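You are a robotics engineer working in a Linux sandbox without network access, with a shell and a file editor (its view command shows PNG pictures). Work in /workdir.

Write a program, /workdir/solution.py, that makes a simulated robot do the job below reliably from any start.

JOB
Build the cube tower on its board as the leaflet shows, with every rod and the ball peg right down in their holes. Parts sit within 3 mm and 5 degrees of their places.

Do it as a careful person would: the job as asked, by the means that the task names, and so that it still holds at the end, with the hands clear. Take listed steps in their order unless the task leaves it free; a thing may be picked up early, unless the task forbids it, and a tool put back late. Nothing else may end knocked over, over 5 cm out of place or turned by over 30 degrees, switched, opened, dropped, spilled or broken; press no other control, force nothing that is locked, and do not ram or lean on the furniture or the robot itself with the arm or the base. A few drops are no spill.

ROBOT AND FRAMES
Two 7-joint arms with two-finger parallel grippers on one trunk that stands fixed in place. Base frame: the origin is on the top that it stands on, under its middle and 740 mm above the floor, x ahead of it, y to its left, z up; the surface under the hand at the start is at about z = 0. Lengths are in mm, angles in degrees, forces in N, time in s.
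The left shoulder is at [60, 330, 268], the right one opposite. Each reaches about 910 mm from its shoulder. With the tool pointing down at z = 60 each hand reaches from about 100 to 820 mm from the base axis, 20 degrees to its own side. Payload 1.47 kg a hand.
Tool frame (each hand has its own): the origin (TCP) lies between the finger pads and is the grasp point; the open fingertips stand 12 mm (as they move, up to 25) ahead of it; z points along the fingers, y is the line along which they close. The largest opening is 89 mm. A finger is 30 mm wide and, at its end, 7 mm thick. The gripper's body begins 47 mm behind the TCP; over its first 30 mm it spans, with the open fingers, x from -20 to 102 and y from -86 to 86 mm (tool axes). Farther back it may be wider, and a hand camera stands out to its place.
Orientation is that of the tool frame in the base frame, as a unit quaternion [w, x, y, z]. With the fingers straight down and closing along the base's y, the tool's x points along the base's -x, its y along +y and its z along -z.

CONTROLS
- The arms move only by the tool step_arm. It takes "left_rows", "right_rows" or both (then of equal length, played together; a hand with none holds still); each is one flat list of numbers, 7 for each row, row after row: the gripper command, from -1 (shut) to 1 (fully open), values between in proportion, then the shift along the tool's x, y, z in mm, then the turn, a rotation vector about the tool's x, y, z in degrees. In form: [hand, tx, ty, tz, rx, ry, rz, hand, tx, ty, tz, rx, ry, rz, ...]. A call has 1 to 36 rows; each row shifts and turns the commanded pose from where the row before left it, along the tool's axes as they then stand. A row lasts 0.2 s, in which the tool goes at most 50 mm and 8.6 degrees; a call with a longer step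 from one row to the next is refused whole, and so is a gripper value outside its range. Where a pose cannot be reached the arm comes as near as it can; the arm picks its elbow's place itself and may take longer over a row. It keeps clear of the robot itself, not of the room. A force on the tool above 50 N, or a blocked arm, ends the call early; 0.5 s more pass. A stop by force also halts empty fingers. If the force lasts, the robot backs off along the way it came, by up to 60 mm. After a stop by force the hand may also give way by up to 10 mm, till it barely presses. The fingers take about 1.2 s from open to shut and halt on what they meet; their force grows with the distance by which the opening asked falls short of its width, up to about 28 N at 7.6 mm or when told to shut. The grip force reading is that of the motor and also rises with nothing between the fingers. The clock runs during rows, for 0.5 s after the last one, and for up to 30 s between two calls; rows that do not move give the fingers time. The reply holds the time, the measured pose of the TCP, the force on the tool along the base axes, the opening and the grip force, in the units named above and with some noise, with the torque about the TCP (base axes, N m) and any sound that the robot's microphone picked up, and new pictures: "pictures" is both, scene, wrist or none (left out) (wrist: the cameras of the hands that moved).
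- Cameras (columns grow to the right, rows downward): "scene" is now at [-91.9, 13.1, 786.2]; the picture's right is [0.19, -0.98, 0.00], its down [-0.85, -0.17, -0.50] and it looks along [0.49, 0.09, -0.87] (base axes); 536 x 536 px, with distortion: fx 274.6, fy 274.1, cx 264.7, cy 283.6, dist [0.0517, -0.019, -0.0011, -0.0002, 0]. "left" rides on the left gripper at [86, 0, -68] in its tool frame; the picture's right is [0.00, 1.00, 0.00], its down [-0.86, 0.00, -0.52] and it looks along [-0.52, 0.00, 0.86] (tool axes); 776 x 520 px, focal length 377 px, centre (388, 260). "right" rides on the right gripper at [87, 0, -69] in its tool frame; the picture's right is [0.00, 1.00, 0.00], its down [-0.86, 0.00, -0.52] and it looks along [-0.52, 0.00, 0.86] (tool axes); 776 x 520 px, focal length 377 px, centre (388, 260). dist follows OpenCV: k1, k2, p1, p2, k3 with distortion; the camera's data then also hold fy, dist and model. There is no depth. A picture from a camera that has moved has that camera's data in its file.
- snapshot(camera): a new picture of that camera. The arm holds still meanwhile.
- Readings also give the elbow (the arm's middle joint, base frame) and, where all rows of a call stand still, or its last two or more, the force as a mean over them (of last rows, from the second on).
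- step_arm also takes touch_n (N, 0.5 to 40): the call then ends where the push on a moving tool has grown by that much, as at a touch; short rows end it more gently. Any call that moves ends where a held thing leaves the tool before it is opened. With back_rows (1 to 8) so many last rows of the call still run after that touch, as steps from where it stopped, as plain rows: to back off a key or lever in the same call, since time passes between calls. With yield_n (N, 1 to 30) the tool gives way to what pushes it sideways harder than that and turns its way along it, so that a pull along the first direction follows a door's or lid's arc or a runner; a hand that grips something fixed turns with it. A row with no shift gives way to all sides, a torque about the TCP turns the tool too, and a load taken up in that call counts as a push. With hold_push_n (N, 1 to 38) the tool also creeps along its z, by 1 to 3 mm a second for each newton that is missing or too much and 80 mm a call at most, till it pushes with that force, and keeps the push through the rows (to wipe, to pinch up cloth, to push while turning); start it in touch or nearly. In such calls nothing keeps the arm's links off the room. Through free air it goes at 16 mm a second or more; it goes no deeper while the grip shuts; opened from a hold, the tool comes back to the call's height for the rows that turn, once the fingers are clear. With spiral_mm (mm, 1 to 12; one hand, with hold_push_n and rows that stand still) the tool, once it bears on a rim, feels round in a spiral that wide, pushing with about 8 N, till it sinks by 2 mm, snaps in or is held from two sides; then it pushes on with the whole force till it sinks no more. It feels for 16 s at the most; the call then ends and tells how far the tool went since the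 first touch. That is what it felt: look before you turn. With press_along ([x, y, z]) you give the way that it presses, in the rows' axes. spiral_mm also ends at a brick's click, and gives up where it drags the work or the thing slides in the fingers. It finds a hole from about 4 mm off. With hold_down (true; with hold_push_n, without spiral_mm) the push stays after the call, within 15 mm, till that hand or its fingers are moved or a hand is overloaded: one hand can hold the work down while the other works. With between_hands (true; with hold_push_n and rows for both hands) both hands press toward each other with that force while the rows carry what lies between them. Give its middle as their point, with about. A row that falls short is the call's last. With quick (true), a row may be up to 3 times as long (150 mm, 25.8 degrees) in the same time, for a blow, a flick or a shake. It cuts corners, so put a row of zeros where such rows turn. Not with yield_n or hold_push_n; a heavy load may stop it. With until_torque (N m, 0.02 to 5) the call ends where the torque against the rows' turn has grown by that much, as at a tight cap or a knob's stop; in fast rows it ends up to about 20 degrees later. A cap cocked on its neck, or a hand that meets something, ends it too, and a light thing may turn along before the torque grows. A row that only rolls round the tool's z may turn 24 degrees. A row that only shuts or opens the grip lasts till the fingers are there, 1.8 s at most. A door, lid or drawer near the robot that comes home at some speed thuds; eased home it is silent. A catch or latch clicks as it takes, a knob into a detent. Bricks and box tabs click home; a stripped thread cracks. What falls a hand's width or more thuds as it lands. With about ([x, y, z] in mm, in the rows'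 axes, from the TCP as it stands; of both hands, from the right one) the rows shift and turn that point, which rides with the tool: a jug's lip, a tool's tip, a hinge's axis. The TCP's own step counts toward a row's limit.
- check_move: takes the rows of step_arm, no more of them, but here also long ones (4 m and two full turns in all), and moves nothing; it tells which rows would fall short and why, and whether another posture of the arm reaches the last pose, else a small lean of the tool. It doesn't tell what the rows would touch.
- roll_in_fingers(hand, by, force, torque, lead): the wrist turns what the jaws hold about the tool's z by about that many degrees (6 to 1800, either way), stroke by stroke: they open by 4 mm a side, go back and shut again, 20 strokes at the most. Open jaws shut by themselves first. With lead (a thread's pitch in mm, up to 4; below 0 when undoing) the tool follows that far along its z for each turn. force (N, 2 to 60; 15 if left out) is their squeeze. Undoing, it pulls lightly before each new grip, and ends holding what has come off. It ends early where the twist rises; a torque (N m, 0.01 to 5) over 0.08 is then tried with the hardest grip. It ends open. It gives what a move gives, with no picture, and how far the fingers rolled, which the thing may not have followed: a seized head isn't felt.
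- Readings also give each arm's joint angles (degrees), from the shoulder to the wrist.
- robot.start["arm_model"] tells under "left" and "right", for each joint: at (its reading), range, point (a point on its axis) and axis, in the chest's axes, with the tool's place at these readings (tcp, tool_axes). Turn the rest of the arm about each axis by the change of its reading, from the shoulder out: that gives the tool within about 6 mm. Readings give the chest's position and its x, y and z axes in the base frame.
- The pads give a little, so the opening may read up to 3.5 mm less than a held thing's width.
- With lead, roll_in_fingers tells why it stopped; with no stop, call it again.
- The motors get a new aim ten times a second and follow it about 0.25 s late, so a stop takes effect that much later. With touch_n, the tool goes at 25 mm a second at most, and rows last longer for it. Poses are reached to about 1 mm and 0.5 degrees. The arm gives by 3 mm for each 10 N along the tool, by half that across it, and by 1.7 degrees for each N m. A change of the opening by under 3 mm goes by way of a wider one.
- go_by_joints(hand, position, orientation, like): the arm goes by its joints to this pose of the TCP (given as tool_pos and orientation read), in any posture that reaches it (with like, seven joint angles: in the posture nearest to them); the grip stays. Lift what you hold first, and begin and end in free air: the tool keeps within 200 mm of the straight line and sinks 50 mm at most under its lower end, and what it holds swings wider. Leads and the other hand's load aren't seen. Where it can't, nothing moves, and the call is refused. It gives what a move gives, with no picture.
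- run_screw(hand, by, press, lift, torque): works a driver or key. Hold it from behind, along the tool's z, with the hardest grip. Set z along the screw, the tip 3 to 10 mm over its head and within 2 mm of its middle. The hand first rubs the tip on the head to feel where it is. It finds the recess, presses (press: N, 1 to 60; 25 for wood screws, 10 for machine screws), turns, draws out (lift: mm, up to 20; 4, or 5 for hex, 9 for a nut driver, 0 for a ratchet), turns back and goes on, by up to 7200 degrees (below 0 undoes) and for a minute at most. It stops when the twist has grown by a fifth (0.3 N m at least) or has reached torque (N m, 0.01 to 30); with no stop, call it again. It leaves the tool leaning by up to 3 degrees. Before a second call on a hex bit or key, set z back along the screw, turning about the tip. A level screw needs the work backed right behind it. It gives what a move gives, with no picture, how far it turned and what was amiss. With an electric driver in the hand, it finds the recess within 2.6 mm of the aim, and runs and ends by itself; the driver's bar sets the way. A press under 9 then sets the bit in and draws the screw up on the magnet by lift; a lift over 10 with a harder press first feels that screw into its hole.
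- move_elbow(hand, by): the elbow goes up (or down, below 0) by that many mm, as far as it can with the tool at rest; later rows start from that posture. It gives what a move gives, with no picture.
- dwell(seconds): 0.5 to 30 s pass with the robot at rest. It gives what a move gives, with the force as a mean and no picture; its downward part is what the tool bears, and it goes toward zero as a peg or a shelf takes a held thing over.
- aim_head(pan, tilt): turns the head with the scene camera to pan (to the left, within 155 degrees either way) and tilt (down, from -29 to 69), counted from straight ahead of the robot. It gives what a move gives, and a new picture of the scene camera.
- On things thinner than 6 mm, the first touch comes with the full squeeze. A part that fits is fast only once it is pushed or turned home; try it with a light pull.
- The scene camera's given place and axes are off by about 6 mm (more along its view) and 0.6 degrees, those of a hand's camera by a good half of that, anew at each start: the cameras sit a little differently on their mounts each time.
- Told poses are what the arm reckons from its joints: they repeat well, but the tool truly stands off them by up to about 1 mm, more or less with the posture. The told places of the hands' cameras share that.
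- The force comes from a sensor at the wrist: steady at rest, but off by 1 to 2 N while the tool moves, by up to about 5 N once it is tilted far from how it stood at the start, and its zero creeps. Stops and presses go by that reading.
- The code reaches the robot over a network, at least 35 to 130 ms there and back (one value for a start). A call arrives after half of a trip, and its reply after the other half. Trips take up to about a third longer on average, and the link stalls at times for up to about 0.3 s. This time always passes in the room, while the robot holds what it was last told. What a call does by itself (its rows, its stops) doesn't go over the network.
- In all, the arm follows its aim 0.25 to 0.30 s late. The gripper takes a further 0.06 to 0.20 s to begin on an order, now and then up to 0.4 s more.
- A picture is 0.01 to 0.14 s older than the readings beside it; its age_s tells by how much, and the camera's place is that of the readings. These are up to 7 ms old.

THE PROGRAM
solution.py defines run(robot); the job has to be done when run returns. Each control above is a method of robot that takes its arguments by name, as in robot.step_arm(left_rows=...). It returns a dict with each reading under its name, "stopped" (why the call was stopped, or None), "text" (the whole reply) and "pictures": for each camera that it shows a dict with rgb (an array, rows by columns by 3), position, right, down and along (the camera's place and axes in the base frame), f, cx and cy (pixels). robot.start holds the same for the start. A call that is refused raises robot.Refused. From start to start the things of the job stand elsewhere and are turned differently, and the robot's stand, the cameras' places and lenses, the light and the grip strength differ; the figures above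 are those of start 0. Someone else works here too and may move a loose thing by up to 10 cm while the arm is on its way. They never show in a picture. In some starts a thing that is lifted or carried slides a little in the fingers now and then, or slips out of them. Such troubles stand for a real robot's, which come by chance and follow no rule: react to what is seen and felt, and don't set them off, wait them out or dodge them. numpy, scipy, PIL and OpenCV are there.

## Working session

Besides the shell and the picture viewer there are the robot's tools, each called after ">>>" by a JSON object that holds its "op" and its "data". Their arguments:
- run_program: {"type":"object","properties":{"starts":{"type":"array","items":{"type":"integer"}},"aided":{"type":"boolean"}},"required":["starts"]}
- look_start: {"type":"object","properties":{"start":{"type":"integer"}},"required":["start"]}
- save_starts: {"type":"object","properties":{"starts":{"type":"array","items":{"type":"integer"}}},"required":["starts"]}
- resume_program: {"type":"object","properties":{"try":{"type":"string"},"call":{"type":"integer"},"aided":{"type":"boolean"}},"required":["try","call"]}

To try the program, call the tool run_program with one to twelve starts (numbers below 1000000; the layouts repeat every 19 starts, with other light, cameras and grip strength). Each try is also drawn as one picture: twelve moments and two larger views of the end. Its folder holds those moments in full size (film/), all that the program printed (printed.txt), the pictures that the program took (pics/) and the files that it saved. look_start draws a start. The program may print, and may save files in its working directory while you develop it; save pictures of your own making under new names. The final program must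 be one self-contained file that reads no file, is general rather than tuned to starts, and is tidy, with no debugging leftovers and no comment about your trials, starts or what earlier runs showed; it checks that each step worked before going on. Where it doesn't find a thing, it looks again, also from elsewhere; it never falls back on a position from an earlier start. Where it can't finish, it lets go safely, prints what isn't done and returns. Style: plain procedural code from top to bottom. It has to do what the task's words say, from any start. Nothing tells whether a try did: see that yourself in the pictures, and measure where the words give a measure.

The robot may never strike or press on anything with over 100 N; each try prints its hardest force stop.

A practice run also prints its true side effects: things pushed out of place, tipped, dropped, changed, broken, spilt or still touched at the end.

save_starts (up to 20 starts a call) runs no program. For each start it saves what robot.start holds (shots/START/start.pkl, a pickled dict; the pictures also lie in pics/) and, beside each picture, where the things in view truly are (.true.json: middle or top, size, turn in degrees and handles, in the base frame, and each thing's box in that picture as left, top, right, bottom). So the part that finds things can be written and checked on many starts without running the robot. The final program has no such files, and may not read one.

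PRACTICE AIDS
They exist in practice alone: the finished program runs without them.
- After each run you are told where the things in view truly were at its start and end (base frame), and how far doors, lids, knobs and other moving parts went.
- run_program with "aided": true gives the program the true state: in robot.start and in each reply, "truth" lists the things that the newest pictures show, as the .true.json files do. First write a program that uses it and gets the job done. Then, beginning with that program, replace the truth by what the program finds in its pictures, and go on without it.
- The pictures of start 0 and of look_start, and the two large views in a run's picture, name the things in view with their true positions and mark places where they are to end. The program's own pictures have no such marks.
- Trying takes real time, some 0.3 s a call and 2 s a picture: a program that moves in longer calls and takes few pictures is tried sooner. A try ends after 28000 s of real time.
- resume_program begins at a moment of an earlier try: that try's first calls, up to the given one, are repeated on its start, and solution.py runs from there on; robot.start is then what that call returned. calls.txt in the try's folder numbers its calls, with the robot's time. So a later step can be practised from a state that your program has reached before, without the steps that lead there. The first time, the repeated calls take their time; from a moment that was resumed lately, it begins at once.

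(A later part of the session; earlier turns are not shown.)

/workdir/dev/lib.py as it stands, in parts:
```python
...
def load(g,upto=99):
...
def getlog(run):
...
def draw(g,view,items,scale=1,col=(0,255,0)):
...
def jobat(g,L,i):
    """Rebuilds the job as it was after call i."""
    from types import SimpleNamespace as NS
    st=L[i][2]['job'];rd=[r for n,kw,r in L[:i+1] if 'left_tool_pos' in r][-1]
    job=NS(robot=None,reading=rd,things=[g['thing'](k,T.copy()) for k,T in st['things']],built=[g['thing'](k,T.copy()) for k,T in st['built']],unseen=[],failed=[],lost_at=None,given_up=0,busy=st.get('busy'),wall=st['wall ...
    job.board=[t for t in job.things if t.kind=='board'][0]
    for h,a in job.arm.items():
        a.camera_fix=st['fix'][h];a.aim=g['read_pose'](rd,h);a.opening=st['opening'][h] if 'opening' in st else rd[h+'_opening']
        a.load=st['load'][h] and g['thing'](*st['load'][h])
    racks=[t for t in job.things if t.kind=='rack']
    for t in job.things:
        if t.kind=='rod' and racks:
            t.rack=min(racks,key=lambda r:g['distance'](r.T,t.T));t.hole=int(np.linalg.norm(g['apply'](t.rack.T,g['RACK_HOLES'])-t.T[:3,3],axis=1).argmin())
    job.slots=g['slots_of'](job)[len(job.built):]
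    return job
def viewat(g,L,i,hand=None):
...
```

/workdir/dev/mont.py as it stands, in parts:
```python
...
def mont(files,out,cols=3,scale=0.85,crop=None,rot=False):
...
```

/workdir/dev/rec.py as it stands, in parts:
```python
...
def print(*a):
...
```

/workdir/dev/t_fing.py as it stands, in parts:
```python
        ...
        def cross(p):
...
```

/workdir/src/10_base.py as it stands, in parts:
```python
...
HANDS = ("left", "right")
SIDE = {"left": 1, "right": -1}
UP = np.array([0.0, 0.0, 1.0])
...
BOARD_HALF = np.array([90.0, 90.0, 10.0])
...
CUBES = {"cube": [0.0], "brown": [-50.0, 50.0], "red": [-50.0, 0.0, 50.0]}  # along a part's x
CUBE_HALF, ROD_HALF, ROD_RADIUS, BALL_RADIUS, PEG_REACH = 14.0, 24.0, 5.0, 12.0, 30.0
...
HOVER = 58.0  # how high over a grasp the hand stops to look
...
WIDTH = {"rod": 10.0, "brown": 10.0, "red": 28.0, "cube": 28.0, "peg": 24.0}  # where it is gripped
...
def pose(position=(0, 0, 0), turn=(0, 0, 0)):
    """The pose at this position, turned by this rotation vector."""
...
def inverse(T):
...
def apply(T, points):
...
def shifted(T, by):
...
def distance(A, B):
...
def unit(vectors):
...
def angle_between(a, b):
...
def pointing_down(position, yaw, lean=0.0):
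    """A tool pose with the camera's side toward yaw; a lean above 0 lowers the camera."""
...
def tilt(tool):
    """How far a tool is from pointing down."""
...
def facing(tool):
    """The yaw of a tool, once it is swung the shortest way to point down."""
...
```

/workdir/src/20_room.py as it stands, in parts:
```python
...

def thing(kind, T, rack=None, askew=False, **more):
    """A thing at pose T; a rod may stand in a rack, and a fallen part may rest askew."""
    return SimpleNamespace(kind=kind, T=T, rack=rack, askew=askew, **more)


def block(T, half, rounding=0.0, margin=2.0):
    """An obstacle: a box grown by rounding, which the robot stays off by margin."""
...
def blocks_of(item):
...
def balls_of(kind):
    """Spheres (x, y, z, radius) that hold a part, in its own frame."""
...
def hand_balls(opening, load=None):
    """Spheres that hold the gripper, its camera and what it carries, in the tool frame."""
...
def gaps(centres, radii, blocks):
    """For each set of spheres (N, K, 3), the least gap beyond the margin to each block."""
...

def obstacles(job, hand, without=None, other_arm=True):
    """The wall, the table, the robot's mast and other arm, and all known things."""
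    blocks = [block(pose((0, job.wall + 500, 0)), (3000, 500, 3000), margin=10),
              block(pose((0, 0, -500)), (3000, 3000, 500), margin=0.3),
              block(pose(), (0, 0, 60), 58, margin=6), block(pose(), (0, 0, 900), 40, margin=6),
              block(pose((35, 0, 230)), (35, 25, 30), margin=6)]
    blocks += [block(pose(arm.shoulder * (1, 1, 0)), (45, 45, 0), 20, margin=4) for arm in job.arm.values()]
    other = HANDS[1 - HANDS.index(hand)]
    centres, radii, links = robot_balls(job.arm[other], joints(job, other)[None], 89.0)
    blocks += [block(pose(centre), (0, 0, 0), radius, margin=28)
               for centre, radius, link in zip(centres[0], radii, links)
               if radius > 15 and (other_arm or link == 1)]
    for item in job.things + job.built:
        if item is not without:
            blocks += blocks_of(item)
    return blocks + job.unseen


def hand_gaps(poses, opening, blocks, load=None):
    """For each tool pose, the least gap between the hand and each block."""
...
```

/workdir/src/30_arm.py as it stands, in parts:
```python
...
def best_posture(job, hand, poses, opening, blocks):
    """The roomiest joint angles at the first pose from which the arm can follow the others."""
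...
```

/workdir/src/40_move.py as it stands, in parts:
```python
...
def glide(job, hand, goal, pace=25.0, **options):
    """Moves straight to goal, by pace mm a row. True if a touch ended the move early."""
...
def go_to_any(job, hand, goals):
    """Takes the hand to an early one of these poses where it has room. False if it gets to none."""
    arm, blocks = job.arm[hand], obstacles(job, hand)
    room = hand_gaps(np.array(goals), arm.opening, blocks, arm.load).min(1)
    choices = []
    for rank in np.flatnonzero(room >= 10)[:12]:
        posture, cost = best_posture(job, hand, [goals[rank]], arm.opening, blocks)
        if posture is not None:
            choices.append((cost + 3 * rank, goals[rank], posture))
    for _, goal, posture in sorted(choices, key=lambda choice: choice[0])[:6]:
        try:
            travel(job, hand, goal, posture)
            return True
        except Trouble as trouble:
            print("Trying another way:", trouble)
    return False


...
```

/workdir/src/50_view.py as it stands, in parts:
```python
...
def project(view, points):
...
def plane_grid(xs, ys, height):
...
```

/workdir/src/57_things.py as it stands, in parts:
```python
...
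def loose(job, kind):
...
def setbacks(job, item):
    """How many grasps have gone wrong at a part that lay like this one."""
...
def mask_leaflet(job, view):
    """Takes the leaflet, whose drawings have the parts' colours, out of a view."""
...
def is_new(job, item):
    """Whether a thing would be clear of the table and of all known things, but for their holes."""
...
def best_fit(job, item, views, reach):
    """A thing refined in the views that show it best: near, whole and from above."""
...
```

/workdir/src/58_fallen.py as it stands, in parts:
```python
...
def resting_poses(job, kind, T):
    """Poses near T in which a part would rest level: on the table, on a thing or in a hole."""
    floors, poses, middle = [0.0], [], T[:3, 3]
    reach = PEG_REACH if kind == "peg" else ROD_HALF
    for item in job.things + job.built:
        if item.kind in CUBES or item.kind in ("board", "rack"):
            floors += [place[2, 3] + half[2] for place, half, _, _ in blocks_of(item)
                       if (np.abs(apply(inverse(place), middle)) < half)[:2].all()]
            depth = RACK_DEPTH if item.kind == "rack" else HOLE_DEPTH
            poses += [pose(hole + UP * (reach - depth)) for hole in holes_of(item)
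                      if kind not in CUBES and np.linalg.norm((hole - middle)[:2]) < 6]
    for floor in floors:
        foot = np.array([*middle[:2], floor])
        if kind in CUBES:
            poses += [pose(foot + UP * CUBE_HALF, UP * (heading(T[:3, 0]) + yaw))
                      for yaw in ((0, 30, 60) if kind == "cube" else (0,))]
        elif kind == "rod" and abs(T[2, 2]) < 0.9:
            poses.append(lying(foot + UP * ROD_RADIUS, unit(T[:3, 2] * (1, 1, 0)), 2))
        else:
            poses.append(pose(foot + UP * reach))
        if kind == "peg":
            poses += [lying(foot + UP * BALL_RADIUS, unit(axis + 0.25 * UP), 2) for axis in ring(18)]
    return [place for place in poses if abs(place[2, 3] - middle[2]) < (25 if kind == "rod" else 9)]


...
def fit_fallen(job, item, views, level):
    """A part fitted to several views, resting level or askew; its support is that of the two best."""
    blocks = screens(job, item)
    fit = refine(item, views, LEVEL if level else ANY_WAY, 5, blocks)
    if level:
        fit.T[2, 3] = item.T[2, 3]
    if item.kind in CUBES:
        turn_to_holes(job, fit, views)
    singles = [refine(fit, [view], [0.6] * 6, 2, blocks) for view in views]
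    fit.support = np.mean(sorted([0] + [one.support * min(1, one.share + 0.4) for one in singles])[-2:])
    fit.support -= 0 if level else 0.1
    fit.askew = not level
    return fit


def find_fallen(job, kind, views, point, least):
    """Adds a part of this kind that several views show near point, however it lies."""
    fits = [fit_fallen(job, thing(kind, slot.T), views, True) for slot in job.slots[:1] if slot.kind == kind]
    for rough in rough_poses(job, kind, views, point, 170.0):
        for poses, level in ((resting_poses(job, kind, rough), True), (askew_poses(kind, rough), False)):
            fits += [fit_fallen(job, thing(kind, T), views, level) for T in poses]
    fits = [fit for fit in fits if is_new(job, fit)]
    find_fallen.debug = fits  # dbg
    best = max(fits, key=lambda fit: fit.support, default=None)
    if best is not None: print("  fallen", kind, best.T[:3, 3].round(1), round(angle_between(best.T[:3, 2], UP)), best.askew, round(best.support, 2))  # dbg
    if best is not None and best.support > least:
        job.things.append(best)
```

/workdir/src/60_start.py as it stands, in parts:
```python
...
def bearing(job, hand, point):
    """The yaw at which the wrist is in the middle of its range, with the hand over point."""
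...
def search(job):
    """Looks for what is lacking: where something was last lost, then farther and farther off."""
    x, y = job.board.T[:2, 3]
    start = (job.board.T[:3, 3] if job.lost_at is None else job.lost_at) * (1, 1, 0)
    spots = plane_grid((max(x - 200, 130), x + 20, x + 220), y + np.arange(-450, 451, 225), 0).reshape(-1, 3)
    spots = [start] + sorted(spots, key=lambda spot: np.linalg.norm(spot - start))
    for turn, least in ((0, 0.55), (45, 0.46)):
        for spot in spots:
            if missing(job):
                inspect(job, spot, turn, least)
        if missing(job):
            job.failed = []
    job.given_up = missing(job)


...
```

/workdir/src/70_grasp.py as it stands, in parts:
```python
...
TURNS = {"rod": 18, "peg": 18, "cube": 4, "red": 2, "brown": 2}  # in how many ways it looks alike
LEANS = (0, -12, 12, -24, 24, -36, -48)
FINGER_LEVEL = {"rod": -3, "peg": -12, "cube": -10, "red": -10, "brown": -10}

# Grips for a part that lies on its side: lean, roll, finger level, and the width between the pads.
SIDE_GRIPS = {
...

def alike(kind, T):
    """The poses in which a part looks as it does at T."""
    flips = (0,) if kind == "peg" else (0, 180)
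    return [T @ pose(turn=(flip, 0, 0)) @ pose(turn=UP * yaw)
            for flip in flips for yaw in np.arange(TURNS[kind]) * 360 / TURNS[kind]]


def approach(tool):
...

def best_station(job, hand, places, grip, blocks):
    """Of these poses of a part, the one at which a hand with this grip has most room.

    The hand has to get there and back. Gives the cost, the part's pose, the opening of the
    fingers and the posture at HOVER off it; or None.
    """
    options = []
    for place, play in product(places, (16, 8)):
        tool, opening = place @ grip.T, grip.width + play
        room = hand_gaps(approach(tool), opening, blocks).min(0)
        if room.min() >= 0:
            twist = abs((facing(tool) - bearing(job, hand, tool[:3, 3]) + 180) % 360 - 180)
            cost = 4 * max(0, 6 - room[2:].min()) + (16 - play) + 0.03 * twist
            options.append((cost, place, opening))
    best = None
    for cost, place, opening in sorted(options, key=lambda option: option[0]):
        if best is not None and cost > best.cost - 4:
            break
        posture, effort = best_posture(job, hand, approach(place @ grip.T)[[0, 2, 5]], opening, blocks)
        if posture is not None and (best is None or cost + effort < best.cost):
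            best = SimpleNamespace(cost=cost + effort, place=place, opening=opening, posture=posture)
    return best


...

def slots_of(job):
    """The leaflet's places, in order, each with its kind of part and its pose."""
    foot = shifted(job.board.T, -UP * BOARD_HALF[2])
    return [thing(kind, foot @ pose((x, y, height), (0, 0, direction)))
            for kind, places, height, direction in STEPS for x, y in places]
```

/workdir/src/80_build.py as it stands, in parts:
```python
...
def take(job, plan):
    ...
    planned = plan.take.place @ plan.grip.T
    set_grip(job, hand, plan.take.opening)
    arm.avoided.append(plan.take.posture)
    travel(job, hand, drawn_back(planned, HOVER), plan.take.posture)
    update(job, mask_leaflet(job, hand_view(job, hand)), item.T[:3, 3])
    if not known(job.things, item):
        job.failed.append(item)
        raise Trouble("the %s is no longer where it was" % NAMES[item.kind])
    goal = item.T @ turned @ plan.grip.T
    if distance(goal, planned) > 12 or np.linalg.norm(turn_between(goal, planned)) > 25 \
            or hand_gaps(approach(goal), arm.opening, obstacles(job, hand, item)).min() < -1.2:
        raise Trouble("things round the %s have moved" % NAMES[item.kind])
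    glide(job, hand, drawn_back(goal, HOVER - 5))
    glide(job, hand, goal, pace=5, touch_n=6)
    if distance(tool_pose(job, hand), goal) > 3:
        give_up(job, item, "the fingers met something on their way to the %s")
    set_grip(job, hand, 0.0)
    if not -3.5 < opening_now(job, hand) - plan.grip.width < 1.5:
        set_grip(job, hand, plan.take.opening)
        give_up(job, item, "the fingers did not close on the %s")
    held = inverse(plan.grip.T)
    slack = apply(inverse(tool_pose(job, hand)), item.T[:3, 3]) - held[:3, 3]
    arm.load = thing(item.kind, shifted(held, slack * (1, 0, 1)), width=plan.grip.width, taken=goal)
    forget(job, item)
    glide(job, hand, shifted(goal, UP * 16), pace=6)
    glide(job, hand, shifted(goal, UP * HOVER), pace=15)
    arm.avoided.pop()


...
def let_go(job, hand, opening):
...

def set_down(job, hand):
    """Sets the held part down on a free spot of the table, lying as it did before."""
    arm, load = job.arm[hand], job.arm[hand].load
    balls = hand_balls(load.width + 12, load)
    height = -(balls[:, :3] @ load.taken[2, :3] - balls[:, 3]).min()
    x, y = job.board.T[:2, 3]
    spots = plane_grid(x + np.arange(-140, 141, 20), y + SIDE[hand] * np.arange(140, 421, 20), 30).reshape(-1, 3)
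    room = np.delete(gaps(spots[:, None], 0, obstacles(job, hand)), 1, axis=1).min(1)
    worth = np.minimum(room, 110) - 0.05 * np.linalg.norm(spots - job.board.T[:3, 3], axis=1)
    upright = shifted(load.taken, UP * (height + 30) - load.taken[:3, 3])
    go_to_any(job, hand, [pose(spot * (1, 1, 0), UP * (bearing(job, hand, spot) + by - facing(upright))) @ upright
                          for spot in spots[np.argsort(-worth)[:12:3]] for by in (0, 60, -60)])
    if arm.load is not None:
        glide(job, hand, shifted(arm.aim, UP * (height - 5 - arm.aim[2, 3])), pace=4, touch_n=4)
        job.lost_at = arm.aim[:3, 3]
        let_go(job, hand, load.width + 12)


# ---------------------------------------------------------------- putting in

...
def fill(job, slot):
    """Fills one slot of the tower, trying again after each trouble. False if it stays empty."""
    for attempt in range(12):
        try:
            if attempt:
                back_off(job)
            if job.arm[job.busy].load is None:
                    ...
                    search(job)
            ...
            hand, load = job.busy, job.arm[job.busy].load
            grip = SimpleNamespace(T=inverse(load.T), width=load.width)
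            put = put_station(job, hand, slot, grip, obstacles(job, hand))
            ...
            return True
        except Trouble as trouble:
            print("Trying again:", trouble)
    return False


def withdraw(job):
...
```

```bash
cd /workdir/dev; for r in 012_start39 012_start43; do echo == $r; grep -v '^   ' ../runs/$r/lines.txt | cut -c1-110 | uniq | head -62; done; python3 t_ins.py 012
```

```text
== 012_start39
rod right 0 [ 216.  -118.5   32. ] 52.8 7
Trying again: dropped rod 0 at [275. -50. 194.] call 48
  fallen rod [335.9  19.3  25. ] 90 False 0.75
rod left 70 [335.9  19.3  25. ] 98.9 56
rod right 12 [ 172.1 -122.4   32. ] 132.6 8
rod left 12 [270.  204.6  32. ] 159.8 8
rod right 12 [ 218.  -164.8   32. ] 187.1 11
Trying again: dropped rod 3 at [260. -99. 195.] call 117
  fallen rod [ 285.5 -103.2    5. ] 90 False 0.78
rod left 12 [ 174.6 -166.5   32. ] 224.8 10
brown left 0 [498.1 167.3  14. ] 249.2 4
Trying again: dropped brown 4 at [466. 138. 110.] call 149
  fallen brown [536.3 107.   14. ] 90 False 0.86
brown left 0 [365.8 331.1  14. ] 276.9 6
brown right 75 [536.3 107.   14. ] 305.1 220
Trying again: the brown link has to be gripped another way
  fallen brown [ 397.6 -186.2   14. ] 90 False 0.87
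brown left 63 [ 397.6 -186.2   14. ] 345.0 67
Trying again: the brown link is no longer where it was
brown right 75 [ 405.1 -135.7   14. ] 367.2 219
Trying again: the brown link has to be gripped another way
  fallen brown [ 377.9 -186.1   14. ] 90 False 0.91
brown left 63 [ 377.9 -186.1   14. ] 404.7 80
rod right 90 [ 284.2 -104.6    5. ] 439.0 30
rod right 0 [224.1 209.5  32. ] 466.7 15
Trying again: dropped rod 7 at [281. 115. 131.] call 270
  fallen rod [226.6 209.8  44. ] 0 False 0.33
  fallen rod [192.4  32.9  21.4] 48 True 0.42
  fallen rod [205.7 126.7  43.3] 133 True 0.41
  fallen rod [ 4.4 85.  56.7] 130 True 0.38
  fallen rod [  5.  290.6  56.2] 123 True 0.44
  fallen rod [565.5  82.7   5. ] 90 False 0.7
rod left 12 [275.7 247.7  32. ] 585.6 10
rod right 24 [ 175.6 -210.1   32. ] 620.4 20
rod right 0 [231.  253.4  32. ] 647.1 18
red right 0 [500.7 -35.9  14. ] 670.3 4
Trying again: dropped red 10 at [443. -16. 159.] call 377
  fallen red [531.1  68.7  14. ] 90 False 0.79
red left 0 [152.   29.7  14. ] 707.5 5
red right 0 [ 559.1 -263.7   14. ] 735.7 6
rod left 12 [280.6 292.   32. ] 764.3 13
rod right 0 [236.6 296.5  32. ] 790.9 5
Trying again: dropped rod 13 at [256. 241. 277.] call 450
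  fallen rod [281.7 292.7  32. ] 0 False 0.54
  fallen rod [239.6 296.9  32. ] 0 False 0.29
  fallen rod [  2.8 292.6  58.8] 127 True 0.39
  fallen rod [270.9 -67.2  94. ] 130 True 0.38
  fallen rod [217.5 622.5   5. ] 90 False 0.52
  fallen rod [212.3 -72.9   5. ] 90 False 0.69
rod right 90 [212.3 -72.9   5. ] 921.2 41
red left 90 [531.1  68.7  14. ] 953.2 238
Trying again: the red link has to be gripped another way
  fallen red [415.4 220.   14. ] 90 False 0.88
red left 90 [415.4 220.   14. ] 985.0 214
Trying again: the red link has to be gripped another way
  fallen red [415.6 219.8  14. ] 90 False 0.88
red left 90 [415.6 219.8  14. ] 1019.6 214
Trying again: the red link has to be gripped another way
  fallen red [415.4 219.7  14. ] 90 False 0.92
red left 90 [415.4 219.7  14. ] 1054.0 214
Trying again: the red link has to be gripped another way
  fallen red [415.6 220.1  14. ] 90 False 0.87
== 012_start43
rod left 0 [423.7  46.7  32. ] 60.2 1
Trying again: dropped rod 0 at [392. -15. 129.] call 49
  fallen rod [417.2  15.6   5. ] 90 False 0.44
  fallen rod [421.7  48.8  32. ] 0 False 0.62
rod left 0 [421.7  48.8  32. ] 103.7 0
Trying again: the rod is no longer where it was
  fallen rod [421.5  15.7   5. ] 90 False 0.56
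rod left 0 [381.2  60.9  32. ] 125.2 3
rod left 0 [ 244.5 -327.3   32. ] 155.8 15
rod right 12 [ 285.7 -345.8   32. ] 186.4 12
rod left 0 [437.5  89.5  32. ] 215.8 0
Trying again: dropped rod 3 at [386. -21. 184.] call 135
  fallen rod [457.1 -36.4   5. ] 90 False 0.59
rod right 70 [457.1 -36.4   5. ] 249.7 40
brown left 0 [585.1 125.   14. ] 292.5 3
Trying another way: the brown link slipped out of the fingers
Trying another way: stopped (left hand): the held thing left the tool; the commanded pose is now the measured 
Trying again: dropped brown 4 at [498.  35. 240.] call 178
  fallen brown [588.4 119.9  14. ] 0 False 0.85
brown left 0 [588.4 119.9  14. ] 324.8 3
brown left 0 [279.2 141.   14. ] 357.1 7
rod left 0 [394.1 102.8  32. ] 376.0 0
rod right 24 [ 225.5 -366.2   32. ] 402.6 19
Trying again: dropped rod 7 at [ 284. -249.  125.] call 241
  fallen rod [ 290.2 -260.3    5. ] 90 False 0.56
rod right 90 [ 290.2 -260.3    5. ] 428.2 31
rod right 12 [ 265.2 -385.5   32. ] 470.5 13
rod left 0 [450.6 131.1  32. ] 505.5 0
red right 0 [ 487.4 -112.2   14. ] 530.9 3
Trying again: dropped red 10 at [ 434. -118.  167.] call 311
  fallen red [ 507.7 -110.    14. ] 90 False 0.86
red right 0 [ 447.1 -347.    14. ] 559.1 3
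red right 0 [ 388.7 -499.1   14. ] 586.1 3
rod left 0 [408.2 144.3  32. ] 611.0 1
rod right 24 [ 207.5 -406.    32. ] 637.3 20
Trying again: dropped rod 13 at [ 274. -269.  119.] call 376
  fallen rod [ 274.2 -284.7    5. ] 90 False 0.62
rod left 90 [ 274.2 -284.7    5. ] 679.1 46
Trying again: no red link can be gripped
  fallen red [ 508.3 -109.9   14. ] 90 False 0.82
Trying again: no red link can be gripped
  fallen red [ 508. -102.   14.] 90 False 0.46
  fallen red [ 505.  -109.9   14.8] 72 True 0.39
  fallen red [ 507.3 -110.    17.1] 55 True 0.39
  fallen red [518.4 -35.2  47.7] 111 True 0.18
  fallen red [ 568.1 -239.   152.6] 42 True 0.16
  fallen red [497.5 -40.3  52.7] 48 True 0.29
  fallen red [ 449.2 -225.1  119.5] 48 True 0.22
  fallen red [ 283.  -105.3  158.3] 42 True 0.2
  fallen red [263.2  10.8 166.3] 30 True 0.15
  fallen red [ 334.8 -130.8  168. ] 0 False 0.0
Trying another way: it found no way there; nothing moved
  fallen red [ 334.8 -130.8  168. ] 0 False 0.0
Trying another way: it found no way there; nothing moved
  fallen red [ 334.8 -130.8  168. ] 0 False 0.0
  fallen red [ 507.9 -109.9   14. ] 90 False 0.81
Trying again: no red link can be gripped
  fallen red [ 508.1 -109.9   14. ] 90 False 0.86
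Trying again: no red link can be gripped
  fallen red [ 507.9 -101.1   14. ] 90 False 0.35
  fallen red [ 508.5 -109.7   16. ] 129 True 0.41
  fallen red [ 507.5 -109.8   16.9] 57 True 0.4
012_start39 roR0: roL70:-3(1) roR12:0(1) roL12:0(2) roR12: roL12:-0(1) brL0: brL0:0(1) brR75: brL63: brR75: brL63:-1(1) roR90:-2(1) roR0: roL12:-1(1) roR24:0(1) roR0:-0(1) reR0: reL0:1(1) reR0:1(1) roL12:-1(1) roR0: roR90:-3(1) reL90: reL90: reL90: reL90: reL90: reL90: reL90: reL90: reL90: reL90: reL90: reL90:
012_start43 roL0: roL0: roL0:1(2) roL0:0(2) roR12:0(2) roL0: roR70:-2(2) brL0: brL0:0(1) brL0:0(1) roL0:-0(1) roR24: roR90:-2(1) roR12:0(1) roL0:-1(1) reR0: reR0:0(1) reR0:-0(1) roL0:-1(1) roR24: roL90:-2(1)
```

```bash
cd /workdir/dev; cat > /tmp/c.py <<'E'
import sys;sys.path.insert(0,'/workdir/dev')
from lib import *
load(globals());G=globals()
ims=[]
for run_ in ('012_start39','012_start43'):
  L=getlog(run_)
  for i,(n,kw,r) in enumerate(L):
    if n=='snapshot' and 'take' in r['where']:
        job=jobat(G,L,i);v=mask_leaflet(job,viewat(G,L,i));p=v.tool[:3,3]
        for it in job.things:
            if it.kind=='rod' and abs(it.T[2,2])<.5 and np.linalg.norm(it.T[:2,3]-p[:2])<150:
                f=best_fit(job,it,[v],4);print(run_,i,it.T[:3,3].round(),round(distance(v.T,it.T)),round(f.support,2),round(f.share,2),(f.T-it.T)[:2,3].round(1))
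                im=draw(G,v,[f]);u=np.clip(project(v,f.T[:3,3]).astype(int),(110,110),(665,409));ims.append(im[u[1]-110:u[1]+110,u[0]-110:u[0]+110])
  if run_.endswith('43'):
    for i in [i for i,(n,kw,r) in enumerate(L) if n=='snapshot' and 'inspect' in r['where']][:3]:
        v=viewat(G,L,i);u=np.clip(project(v,np.array([421,15,5.])).astype(int),(55,55),(720,464));ims.append(cv2.resize(v.raw['rgb'][u[1]-55:u[1]+55,u[0]-55:u[0]+55],None,fx=2,fy=2))
mont(ims,'../v/a.png',6,0.9)
E
python3 /tmp/c.py
```

```text
012_start39 58 [336.  19.  25.] 168 0.7 1.0 [-0.6 -0.7]
012_start39 127 [ 286. -103.    5.] 196 0.72 0.78 [-0.2 -1. ]
012_start39 197 [ 285. -104.    5.] 201 0.08 0.02 [-0.  -0.1]
012_start39 205 [ 285. -104.    5.] 244 0.67 0.55 [-1.3 -0.1]
012_start39 226 [ 285. -104.    5.] 190 0.59 0.53 [-0.9 -0.9]
012_start39 243 [ 284. -105.    5.] 187 0.7 1.0 [-0.9  0.8]
012_start39 369 [565.  83.   5.] 243 0.62 1.0 [-0.2  2.2]
012_start39 500 [212. -73.   5.] 176 0.62 1.0 [ 0.2 -0. ]
012_start39 519 [566.  83.   5.] 187 0.76 0.85 [-1.5 -0.8]
012_start43 75 [422.  16.   5.] 178 0.53 1.0 [ 0.8 -0.5]
012_start43 127 [422.  16.   5.] 202 0.35 1.0 [-0.6  0.1]
012_start43 144 [422.  15.   5.] 127 0.74 0.96 [ 0.  -0.7]
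012_start43 144 [457. -36.   5.] 162 0.57 1.0 [ 0.3 -0.7]
012_start43 218 [422.  15.   5.] 189 0.61 1.0 [ 0.1 -0.9]
012_start43 250 [ 290. -260.    5.] 181 0.48 1.0 [-0.5 -0.5]
012_start43 285 [422.  14.   5.] 220 0.46 1.0 [0.3 0.4]
012_start43 303 [422.  14.   5.] 167 0.0 0.0 [0. 0.]
012_start43 351 [421.  17.   5.] 207 0.54 1.0 [ 0.3 -0.1]
012_start43 387 [ 274. -285.    5.] 183 0.57 1.0 [-1.3 -1.1]
```

View /workdir/v/a.png

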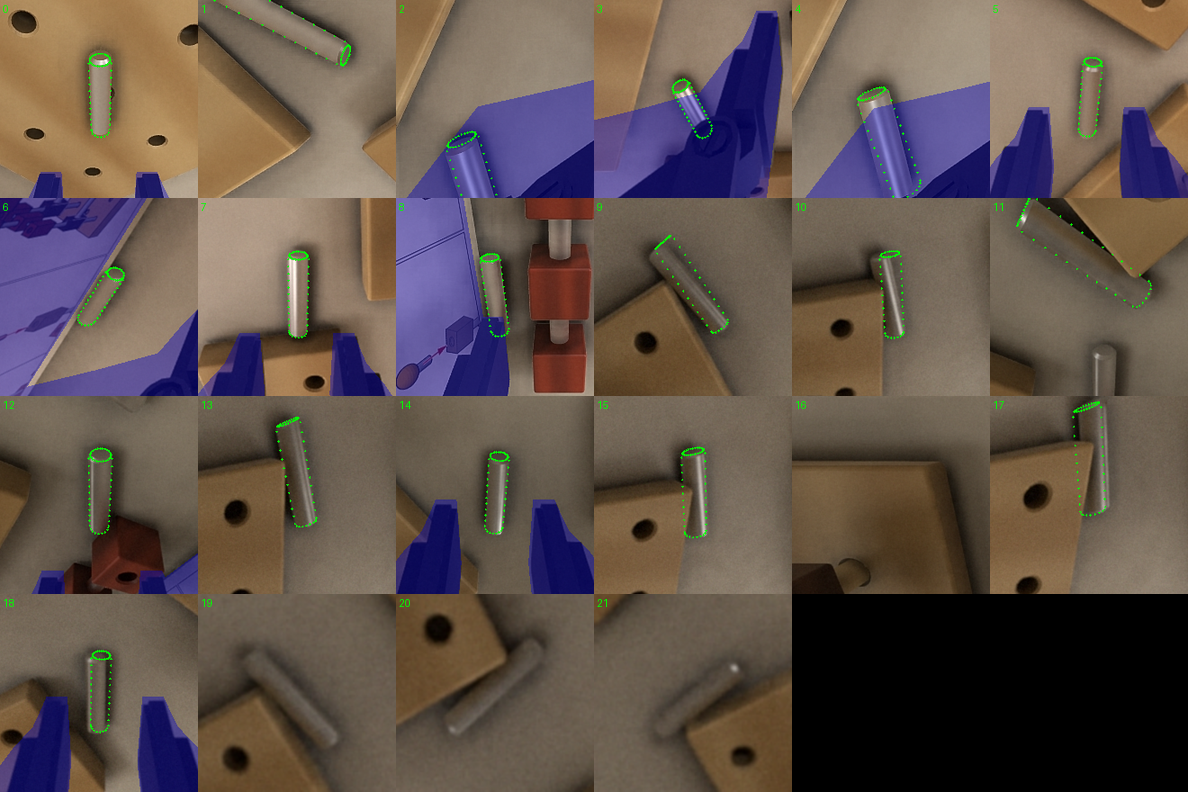

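```bash
cd /workdir/src; python3 - <<'E'
def sub(f,a,b,n=1):
    s=open(f).read();assert a in s,(f,a);open(f,'w').write(s.replace(a,b) if n==0 else s.replace(a,b,n))
s=open('70_grasp.py').read()
a=s.index('# Grips for a part that lies');b=s.index('def alike(')
s=s[:a]+'''SIDE_LEANS = {"rod": (-90, -80, -70), "peg": (-90, -75, -60), "cube": (-90, -75, -60)}


def new_grip(kind, lean, level, roll=0, yaw=0, width=None):
    """A tool pose in a part's frame; the fingers reach down to level, and not past the part's side.

    Only a grip that is neither rolled nor turned serves to put the part in.
    """
    sine, cosine = abs(np.sin(np.radians(lean))), np.cos(np.radians(lean))
    beyond = 10 * sine + 15 * cosine + 1 - WIDTH[kind] / 2 if lean <= -60 else 0
    pad = (-max(beyond, 0), 0, level + 10 * cosine + 15 * sine)
    T = pose(turn=(roll, 0, 0)) @ pointing_down(pad, yaw, lean) @ pose((0, 0, -15))
    return SimpleNamespace(T=T, width=width or WIDTH[kind], direct=roll == yaw == 0)


def grips_on(kind):
    """Grips from above; from the side, for a part that has fallen over; and for tight spots."""
    grips = [new_grip(kind, lean, FINGER_LEVEL[kind]) for lean in LEANS]
    grips += [new_grip(kind, lean, -10) for lean in SIDE_LEANS.get(kind, ())]
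    if kind == "rod":
        grips.append(new_grip(kind, -90, 8))
        grips += [new_grip(kind, -90, level, 90, width=2 * ROD_HALF) for level in (-15, -2, -28)]
    elif kind == "cube":
        grips.append(new_grip(kind, -90, -15, 90))
    elif kind == "red":
        grips += [new_grip(kind, 0, 6.5, roll, 90) for roll in range(-90, 91, 30)]
        grips += [new_grip(kind, lean, 2, roll) for lean in (0, -30) for roll in (90, -90)]
    elif kind == "brown":
        grips += [new_grip(kind, lean, -5, roll) for lean in (0, -24) for roll in (90, 60, 30, -30, -60, -90)]
    return grips


'''+s[b:]
s=s.replace('''"brown": -10}

SIDE''','''"brown": -10}
SIDE''')
a=s.index('def best_station(');b=s.index('def slots_of(')
s=s[:a]+'''def best_station(job, hand, places, grip, blocks, plays=(16, 8)):
    """Of these poses of a part, the one at which a hand with this grip has most room.

    The hand has to get there and back. Gives the cost, the part's pose, the opening of the
    fingers and the posture at HOVER off it; or None.
    """
    options = []
    for place, play in product(places, plays):
        tool, opening = place @ grip.T, grip.width + play
        room = hand_gaps(approach(tool), opening, blocks).min(0)
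        if room.min() >= 0:
            twist = abs((facing(tool) - bearing(job, hand, tool[:3, 3]) + 180) % 360 - 180)
            cost = 4 * max(0, 6 - room[2:].min()) + (16 - play) + 0.03 * twist
            options.append((cost, place, opening))
    best = None
    for cost, place, opening in sorted(options, key=lambda option: option[0]):
        if best is not None and cost > best.cost - 4:
            break
        posture, effort = best_posture(job, hand, approach(place @ grip.T)[[0, 2, 5]], opening, blocks)
        if posture is not None and (best is None or cost + effort < best.cost):
            best = SimpleNamespace(cost=cost + effort, place=place, opening=opening, posture=posture)
    return best


def put_station(job, hand, slot, grip, blocks):
    places = [place for place in alike(slot.kind, slot.T) if place[2, 2] > 0]
    return best_station(job, hand, places, grip, blocks) if grip.direct else None


def plan_grasp(job, item, slot, hands=HANDS, tight=False):
    """The hand and grip with which a part is best taken up and put in its slot, or None.

    Where no grip does both, the plan has no put station: the part is first set down elsewhere.
    Where there is no room at all, the fingers may pass more tightly.
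    """
    hands = sorted(hands, key=lambda hand: np.linalg.norm(job.arm[hand].shoulder - item.T[:3, 3]))
    own = [(T, half, rounding, -3.0) for T, half, rounding, _ in blocks_of(item)]
    places, options, best = alike(item.kind, item.T), [], None
    for grip, hand in product(grips_on(item.kind), hands):
        tilts = np.array([tilt(place @ grip.T) for place in places])
        cost = 0.45 * tilts.min() + (0.15 * tilt(grip.T) if grip.direct else DETOUR)
        if tilts.min() < 50:
            options.append((cost + 8 * hands.index(hand) + 60 * tight, hand, grip,
                            [places[k] for k in np.flatnonzero(tilts < tilts.min() + 8)]))
    for cost, hand, grip, places in sorted(options, key=lambda option: option[0]):
        if best is not None and cost > best.cost - 4:
            break
        blocks = obstacles(job, hand, item, job.busy == hand, tight)
        take = best_station(job, hand, places, grip, blocks + own, (8, 5) if tight else (16, 8))
        if take is not None and (best is None or cost + take.cost < best.cost):
            put = put_station(job, hand, slot, grip, obstacles(job, hand, item, job.busy == hand))
            cost += take.cost + (DETOUR * grip.direct if put is None else put.cost)
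            if best is None or cost < best.cost:
                best = SimpleNamespace(cost=cost, hand=hand, grip=grip, take=take, put=put,
                                       item=item, tight=tight)
    return best if best or tight else plan_grasp(job, item, slot, hands, True)


def choose_part(job, slot):
    """A grasp on a part for this slot; those near the tower go first, while it is still low."""
    def off_board(item):
        return np.abs(apply(inverse(job.board.T), item.T[:3, 3])[:2]).max() - BOARD_HALF[0]

    plans = []
    for item in sorted(loose(job, slot.kind), key=lambda item: off_board(item) + 300 * setbacks(job, item)):
        plan = plan_grasp(job, item, slot)
        if plan is not None:
            in_the_way = item.fallen and off_board(item) < 60 and setbacks(job, item) < 2
            if plan.cost < 45 or in_the_way:
                return plan
            plans.append(plan)
    return min(plans, key=lambda plan: plan.cost + 60 * setbacks(job, plan.item), default=None)


'''+s[b:]
s=s.replace('''LEANS = (0, -12''','''DETOUR = 200  # the cost of setting a part down to grip it anew
LEANS = (0, -12''',1)
open('70_grasp.py','w').write(s)

sub('20_room.py','''def thing(kind, T, rack=None, askew=False, **more):
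    """A thing at pose T; a rod may stand in a rack, and a fallen part may rest askew."""
    return SimpleNamespace(kind=kind, T=T, rack=rack, askew=askew, **more)''','''def thing(kind, T, rack=None, **more):
    """A thing at pose T; a rod may stand in a rack, and a part may have fallen and rest askew."""
    return SimpleNamespace(kind=kind, T=T, rack=rack, fallen=False, askew=False, **more)''')
sub('20_room.py','''def obstacles(job, hand, without=None, other_arm=True):''','''def obstacles(job, hand, without=None, other_arm=True, tight=False):''')
sub('20_room.py','''            blocks += blocks_of(item)
    return''','''            blocks += [(*one[:3], 0.0) if tight else one for one in blocks_of(item)]
    return''')
f='58_fallen.py'
sub(f,'''    fit.askew = not level
''','''    fit.fallen, fit.askew = True, not level
''')
sub(f,'''                      if kind not in CUBES and np''','''                      if kind in ("peg", "rod")[:1 if item.kind == "rack" else 2] and np''')
sub(f,'''def find_fallen(''','''def rests(job, item):
    """Whether a part touches the table or another thing, and lies on this side of the wall."""
    balls = balls_of(item.kind)
    centres = apply(item.T, balls[:, :3])
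    blocks = [one for other in job.things + job.built for one in blocks_of(other)]
    gap = min((centres[:, 2] - balls[:, 3]).min(), gaps(centres[None], balls[:, 3], blocks).min())
    return gap < 3 and centres[:, 1].max() < job.wall + 8


def find_fallen(''')
sub(f,"if is_new(job, fit)]","if is_new(job, fit) and rests(job, fit)]")
sub('60_start.py',"((0, 0.55), (45, 0.46))","((0, 0.5), (45, 0.42))")
f='80_build.py'
sub(f,'''            or hand_gaps(approach(goal), arm.opening, obstacles(job, hand, item)).min() < -1.2:''','''            or hand_gaps(approach(goal), arm.opening, blocks).min() < -1.2:''')
sub(f,'''    goal = item.T @ turned @ plan.grip.T
''','''    goal, blocks = item.T @ turned @ plan.grip.T, obstacles(job, hand, item, tight=plan.tight)
''')
sub(f,'''width=plan.grip.width, taken=goal)''','''width=plan.grip.width,
                     direct=plan.grip.direct, taken=goal)''')
sub(f,'''T=inverse(load.T), width=load.width)''','''T=inverse(load.T), width=load.width, direct=load.direct)''')
s=open(f).read()
a=s.index('def set_down(');b=s.index('# ---------------------------------------------------------------- putting in')
s=s[:a]+'''def on_table(load, tool):
    """The tool, turned as given, over the origin and so high that its load just touches the table."""
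    part = tool @ load.T
    lowest = min(T[2, 3] - np.abs(T[2, :3]) @ half - rounding
                 for T, half, rounding, _ in blocks_of(thing(load.kind, part)))
    return shifted(tool, -np.array([part[0, 3], part[1, 3], lowest]))


def ways_to_set_down(load):
    """Tool poses that set a part down: a link so far righted that it tips upright; or as it lay."""
    ways = []
    for side in (1, -1) if load.kind in ("red", "brown") else ():
        axis = side * (load.taken @ load.T)[:3, 2]
        for left in range(0, 39, 2):
            turn = unit(np.cross(axis, UP)) * (angle_between(axis, UP) - left)
            tool = on_table(load, pose(turn=turn) @ load.taken)
            balls = hand_balls(load.width + 6)
            if tilt(tool) < 55 and (apply(tool, balls[:, :3])[:, 2] - balls[:, 3]).min() > 0:
                ways.append(tool)
                break
    return ways + [on_table(load, load.taken)]


def set_down(job, hand):
    """Sets the held part down on a free spot of the table, and lets go."""
    arm, load = job.arm[hand], job.arm[hand].load
    blocks = obstacles(job, hand)
    del blocks[1]  # the table
    x, y = job.board.T[:2, 3]
    spots = plane_grid(x + np.arange(-140, 141, 20), y + SIDE[hand] * np.arange(140, 421, 20), 0).reshape(-1, 3)
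    worth = np.minimum(gaps(spots[:, None], 0, blocks).min(1), 110) - 0.05 * np.hypot(*(spots[:, :2] - (x, y)).T)
    for tool in ways_to_set_down(load):
        goals = np.array([pose(spot, UP * (bearing(job, hand, spot) + by - facing(tool))) @ tool
                          for spot in spots[np.argsort(-worth)[:40:4]] for by in (0, 60, -60, 120, -120)])
        room = np.minimum(hand_gaps(goals, load.width + 16, blocks, load).min(1), 25)
        goals = [shifted(goals[k], UP * 30) for k in np.argsort(-room, kind="stable") if room[k] > 3]
        if goals and go_to_any(job, hand, goals) or arm.load is None:
            break
    if arm.load is not None:
        depth = arm.aim[2, 3] - on_table(load, arm.aim)[2, 3] + 5
        glide(job, hand, shifted(arm.aim, -UP * depth), pace=4, touch_n=4)
        job.lost_at = arm.aim[:3, 3]
        let_go(job, hand, load.width + 6)


'''+s[b:]
open(f,'w').write(s)
sub('40_move.py','''        except Trouble as trouble:
            print("Trying another way:", trouble)
''','''        except Trouble as trouble:
            print("Trying another way:", trouble)
            if arm.load is not load:
                raise
''')
sub('40_move.py','''    arm, blocks = job.arm[hand], obstacles(job, hand)
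    room = hand_gaps(np.array(goals), arm.opening, blocks, arm.load).min(1)''','''    arm, load, blocks = job.arm[hand], job.arm[hand].load, obstacles(job, hand)
    room = hand_gaps(np.array(goals), arm.opening, blocks, load).min(1)''')
sub(f,"if goals and go_to_any(job, hand, goals) or arm.load is None:","if goals and go_to_any(job, hand, goals):")
sub(f,'''    if arm.load is not None:
        depth = arm.aim[2, 3] - on_table(load, arm.aim)[2, 3] + 5
        glide(job, hand, shifted(arm.aim, -UP * depth), pace=4, touch_n=4)
        job.lost_at = arm.aim[:3, 3]
        let_go(job, hand, load.width + 6)
''','''    depth = arm.aim[2, 3] - on_table(load, arm.aim)[2, 3] + 5
    glide(job, hand, shifted(arm.aim, -UP * depth), pace=4, touch_n=4)
    job.lost_at = arm.aim[:3, 3]
    let_go(job, hand, load.width + 6)
''')
sub('../dev/lib.py',"""        if t.kind=='rod' and racks:
""","""        if t.kind=='rod' and racks and abs(t.T[2,2])>.9 and abs(t.T[2,3]-32)<3:
""")
E
cd ../dev; cat > t_stuck.py <<'E'
from lib import *
import time
load(globals());G=globals()
np.set_printoptions(suppress=True,linewidth=200,precision=1)
for run_,i in (('012_start39',505),('012_start43',400),('012_start39',165)):
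    L=getlog(run_)
    while 'job' not in L[i][2] or any(L[i][2]['job']['load'].values()): i+=1
    job=jobat(G,L,i);S=slots_of(job)
    for it in list(job.things):
        if it.kind in WIDTH and abs(it.T[2,2])<.5:
            slot=[s for s in job.slots if s.kind==it.kind][0];t=time.time()
            p=plan_grasp(job,it,slot)
            print(run_,i,len(job.built),it.kind,it.T[:3,3],p and (p.hand,round(p.cost),p.tight,p.grip.direct,round(tilt(p.take.place@p.grip.T)),round(tilt(p.grip.T)),p.grip.width,p.take.opening,bool(p.put)),'%.0fs'%(time.time()-t))
            if p:
                ld=thing(it.kind,inverse(p.grip.T),width=p.grip.width,taken=p.take.place@p.grip.T)
                print('    ',[(round(tilt(w)),round(angle_between((w@ld.T)[:3,2],UP)),w[:3,3]) for w in ways_to_set_down(ld)])
for kind in ('red','brown'):
  for g in grips_on(kind)[7:]:
    for nm,T in (('up',pose((0,0,14))),('side',pose((0,0,14),(90,0,0)))):
        pl=min(alike(kind,T),key=lambda p:tilt(p@g.T));tool=pl@g.T
        if tilt(tool)>50: continue
        own=[(T_,h,r,-3.) for T_,h,r,_ in blocks_of(thing(kind,T))]
        ld=thing(kind,inverse(g.T),width=g.width,taken=tool)
        print(kind,nm,'pick',round(tilt(tool)),'grip',round(tilt(g.T)),'y',g.T[:3,1].round(),'table %.1f own %.1f'%tuple(hand_gaps(approach(tool),g.width+8,b).min() for b in ([block(pose((0,0,-500)),(3000,3000,500),margin=.3)],own)),[(round(tilt(w)),round(angle_between((w@ld.T)[:3,2],UP))) for w in ways_to_set_down(ld)[:-1]])
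E
python3 t_stuck.py
```

```text
012_start39 513 13 rod [565.9  83.2   5. ] None 0s
012_start39 513 13 red [531.1  68.7  14. ] ('left', 202, False, False, 0, 90, 28.0, 44.0, False) 0s
     [(54, 36, array([-21.8,   0.8,  35.4])), (54, 144, array([21.8, -0.8, 35.4])), (0, 90, array([-0., -0., 41.]))]
012_start43 400 13 rod [421.2  16.6   5. ] ('left', 204, False, False, 0, 90, 48.0, 64.0, False) 0s
     [(0, 90, array([ -0.9, -13. ,  26. ]))]
012_start43 400 13 red [ 507.7 -110.    14. ] ('right', 218, False, False, 0, 90, 28.0, 44.0, False) 0s
     [(54, 144, array([25.5,  0.2, 38.1])), (0, 90, array([-0. , -0. , 45.5]))]
012_start39 168 4 rod [ 285.3 -104.3    5. ] ('right', 25, False, True, 0, 90, 10.0, 26.0, True) 0s
     [(0, 90, array([ 4.3,  2.6, 26. ]))]
012_start39 168 4 brown [536.3 107.   14. ] ('left', 203, False, False, 0, 90, 10.0, 26.0, False) 0s
     [(54, 36, array([-15.2,   5.4,  31.3])), (54, 144, array([15.2, -5.4, 31.3])), (0, 90, array([ 0.,  0., 34.]))]
red side pick 0 grip 90 y [1. 0. 0.] table 21.1 own 6.1 [(54, 144)]
red side pick 30 grip 60 y [ 1. -0.  0.] table 13.9 own 6.1 [(46, 14)]
red up pick 30 grip 30 y [ 1. -0.  0.] table 13.9 own 6.1 [(30, 0), (30, 0)]
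red up pick 0 grip 0 y [ 1. -0.  0.] table 21.1 own 6.1 [(0, 0), (0, 0)]
red up pick 30 grip 30 y [ 1. -0. -0.] table 13.9 own 6.1 [(30, 0), (30, 0)]
red side pick 30 grip 60 y [ 1. -0. -0.] table 13.9 own 6.1 [(54, 6)]
red side pick 0 grip 90 y [ 1. -0. -0.] table 21.1 own 6.1 [(54, 36)]
red side pick 0 grip 90 y [ 0. -0. -1.] table 16.6 own 7.0 [(54, 36), (54, 144)]
red side pick 0 grip 90 y [ 0. -0.  1.] table 16.6 own 7.0 [(54, 36), (54, 144)]
red side pick 30 grip 90 y [ 0. -0. -1.] table 17.8 own 7.0 []
red side pick 30 grip 90 y [ 0. -0.  1.] table 17.8 own 7.0 []
brown side pick 0 grip 90 y [ 0. -0. -1.] table 8.7 own 7.3 [(54, 36), (54, 144)]
brown side pick 30 grip 60 y [ 0. -1. -1.] table 2.6 own 7.3 [(54, 6)]
brown up pick 30 grip 30 y [ 0. -1. -0.] table 2.6 own 7.3 [(30, 0), (30, 0)]
brown up pick 30 grip 30 y [ 0. -1.  0.] table 2.6 own 7.3 [(30, 0), (30, 0)]
brown side pick 30 grip 60 y [ 0. -1.  1.] table 2.6 own 7.3 [(54, 6)]
brown side pick 0 grip 90 y [ 0. -0.  1.] table 8.7 own 7.3 [(54, 36), (54, 144)]
brown side pick 24 grip 90 y [ 0. -0. -1.] table 9.8 own 7.2 []
brown side pick 38 grip 63 y [ 0. -1. -1.] table 3.5 own 7.2 [(54, 10)]
brown up pick 38 grip 38 y [ 0. -1. -0.] table 3.5 own 7.2 [(38, 0), (38, 0)]
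brown up pick 38 grip 38 y [ 0. -1.  1.] table 3.5 own 7.2 [(38, 0), (38, 0)]
brown side pick 38 grip 63 y [ 0. -1.  1.] table 3.5 own 7.2 [(54, 10)]
brown side pick 24 grip 90 y [ 0. -0.  1.] table 9.8 own 7.2 []
```

```bash
cd /workdir; ls; ls src dev runs; wc -l src/*.py; cat dev/build.py
```

```text
dev
pics
runs
shots
solution.py
src
src_v1
start0
v
dev:
build.py
cal.pkl
dbg.py
exp1.py
exp2.py
exp3.py
exp4.py
exp5.py
exp6.py
fake.py
fallen.pkl
found.pkl
kin0.py
layouts.pkl
lib.py
mk_fallen.py
mont.py
ortho0.py
rec.py
show.py
t1.py
t_30.py
t_33.py
t_47.py
t_cal.py
t_det.py
t_drop.py
t_fake.py
t_fall.py
t_fall2.py
t_fallplan.py
t_fing.py
t_h.py
t_ins.py
t_j.py
t_known.py
t_leaf0.py
t_leaf1.py
t_occ.py
t_plan.py
t_put.py
t_scene.py
t_servo.py
t_side.py
t_slide.py
t_stuck.py
t_v.py
t_wall.py
t_why.py
t_z.py

runs:
002_start14
003_start2
004_start2
005_start0
005_start1
005_start15
005_start5
006_start20
006_start21
006_start22
006_start23
006_start25
006_start26
006_start27
006_start28
007_start29
007_start30
008_start31
008_start32
008_start33
008_start35
008_start36
008_start37
009_start38
009_start41
009_start44
009_start47
010_start35
010_start36
011_start35
011_start36
012_start39
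012_start43

src:
10_base.py
20_room.py
30_arm.py
40_move.py
50_view.py
52_edges.py
55_match.py
57_things.py
58_fallen.py
60_start.py
70_grasp.py
80_build.py
  130 src/10_base.py
  122 src/20_room.py
  191 src/30_arm.py
  139 src/40_move.py
  113 src/50_view.py
  153 src/52_edges.py
  123 src/55_match.py
  206 src/57_things.py
  159 src/58_fallen.py
  140 src/60_start.py
  130 src/70_grasp.py
  331 src/80_build.py
 1937 total
import sys
from lib import source
s=source()
for f in sys.argv[1:]: s+='\n'+open('/workdir/dev/'+f).read()
compile(s,'s','exec')
open('/workdir/solution.py','w').write(s.rstrip('\n')+'\n')
```

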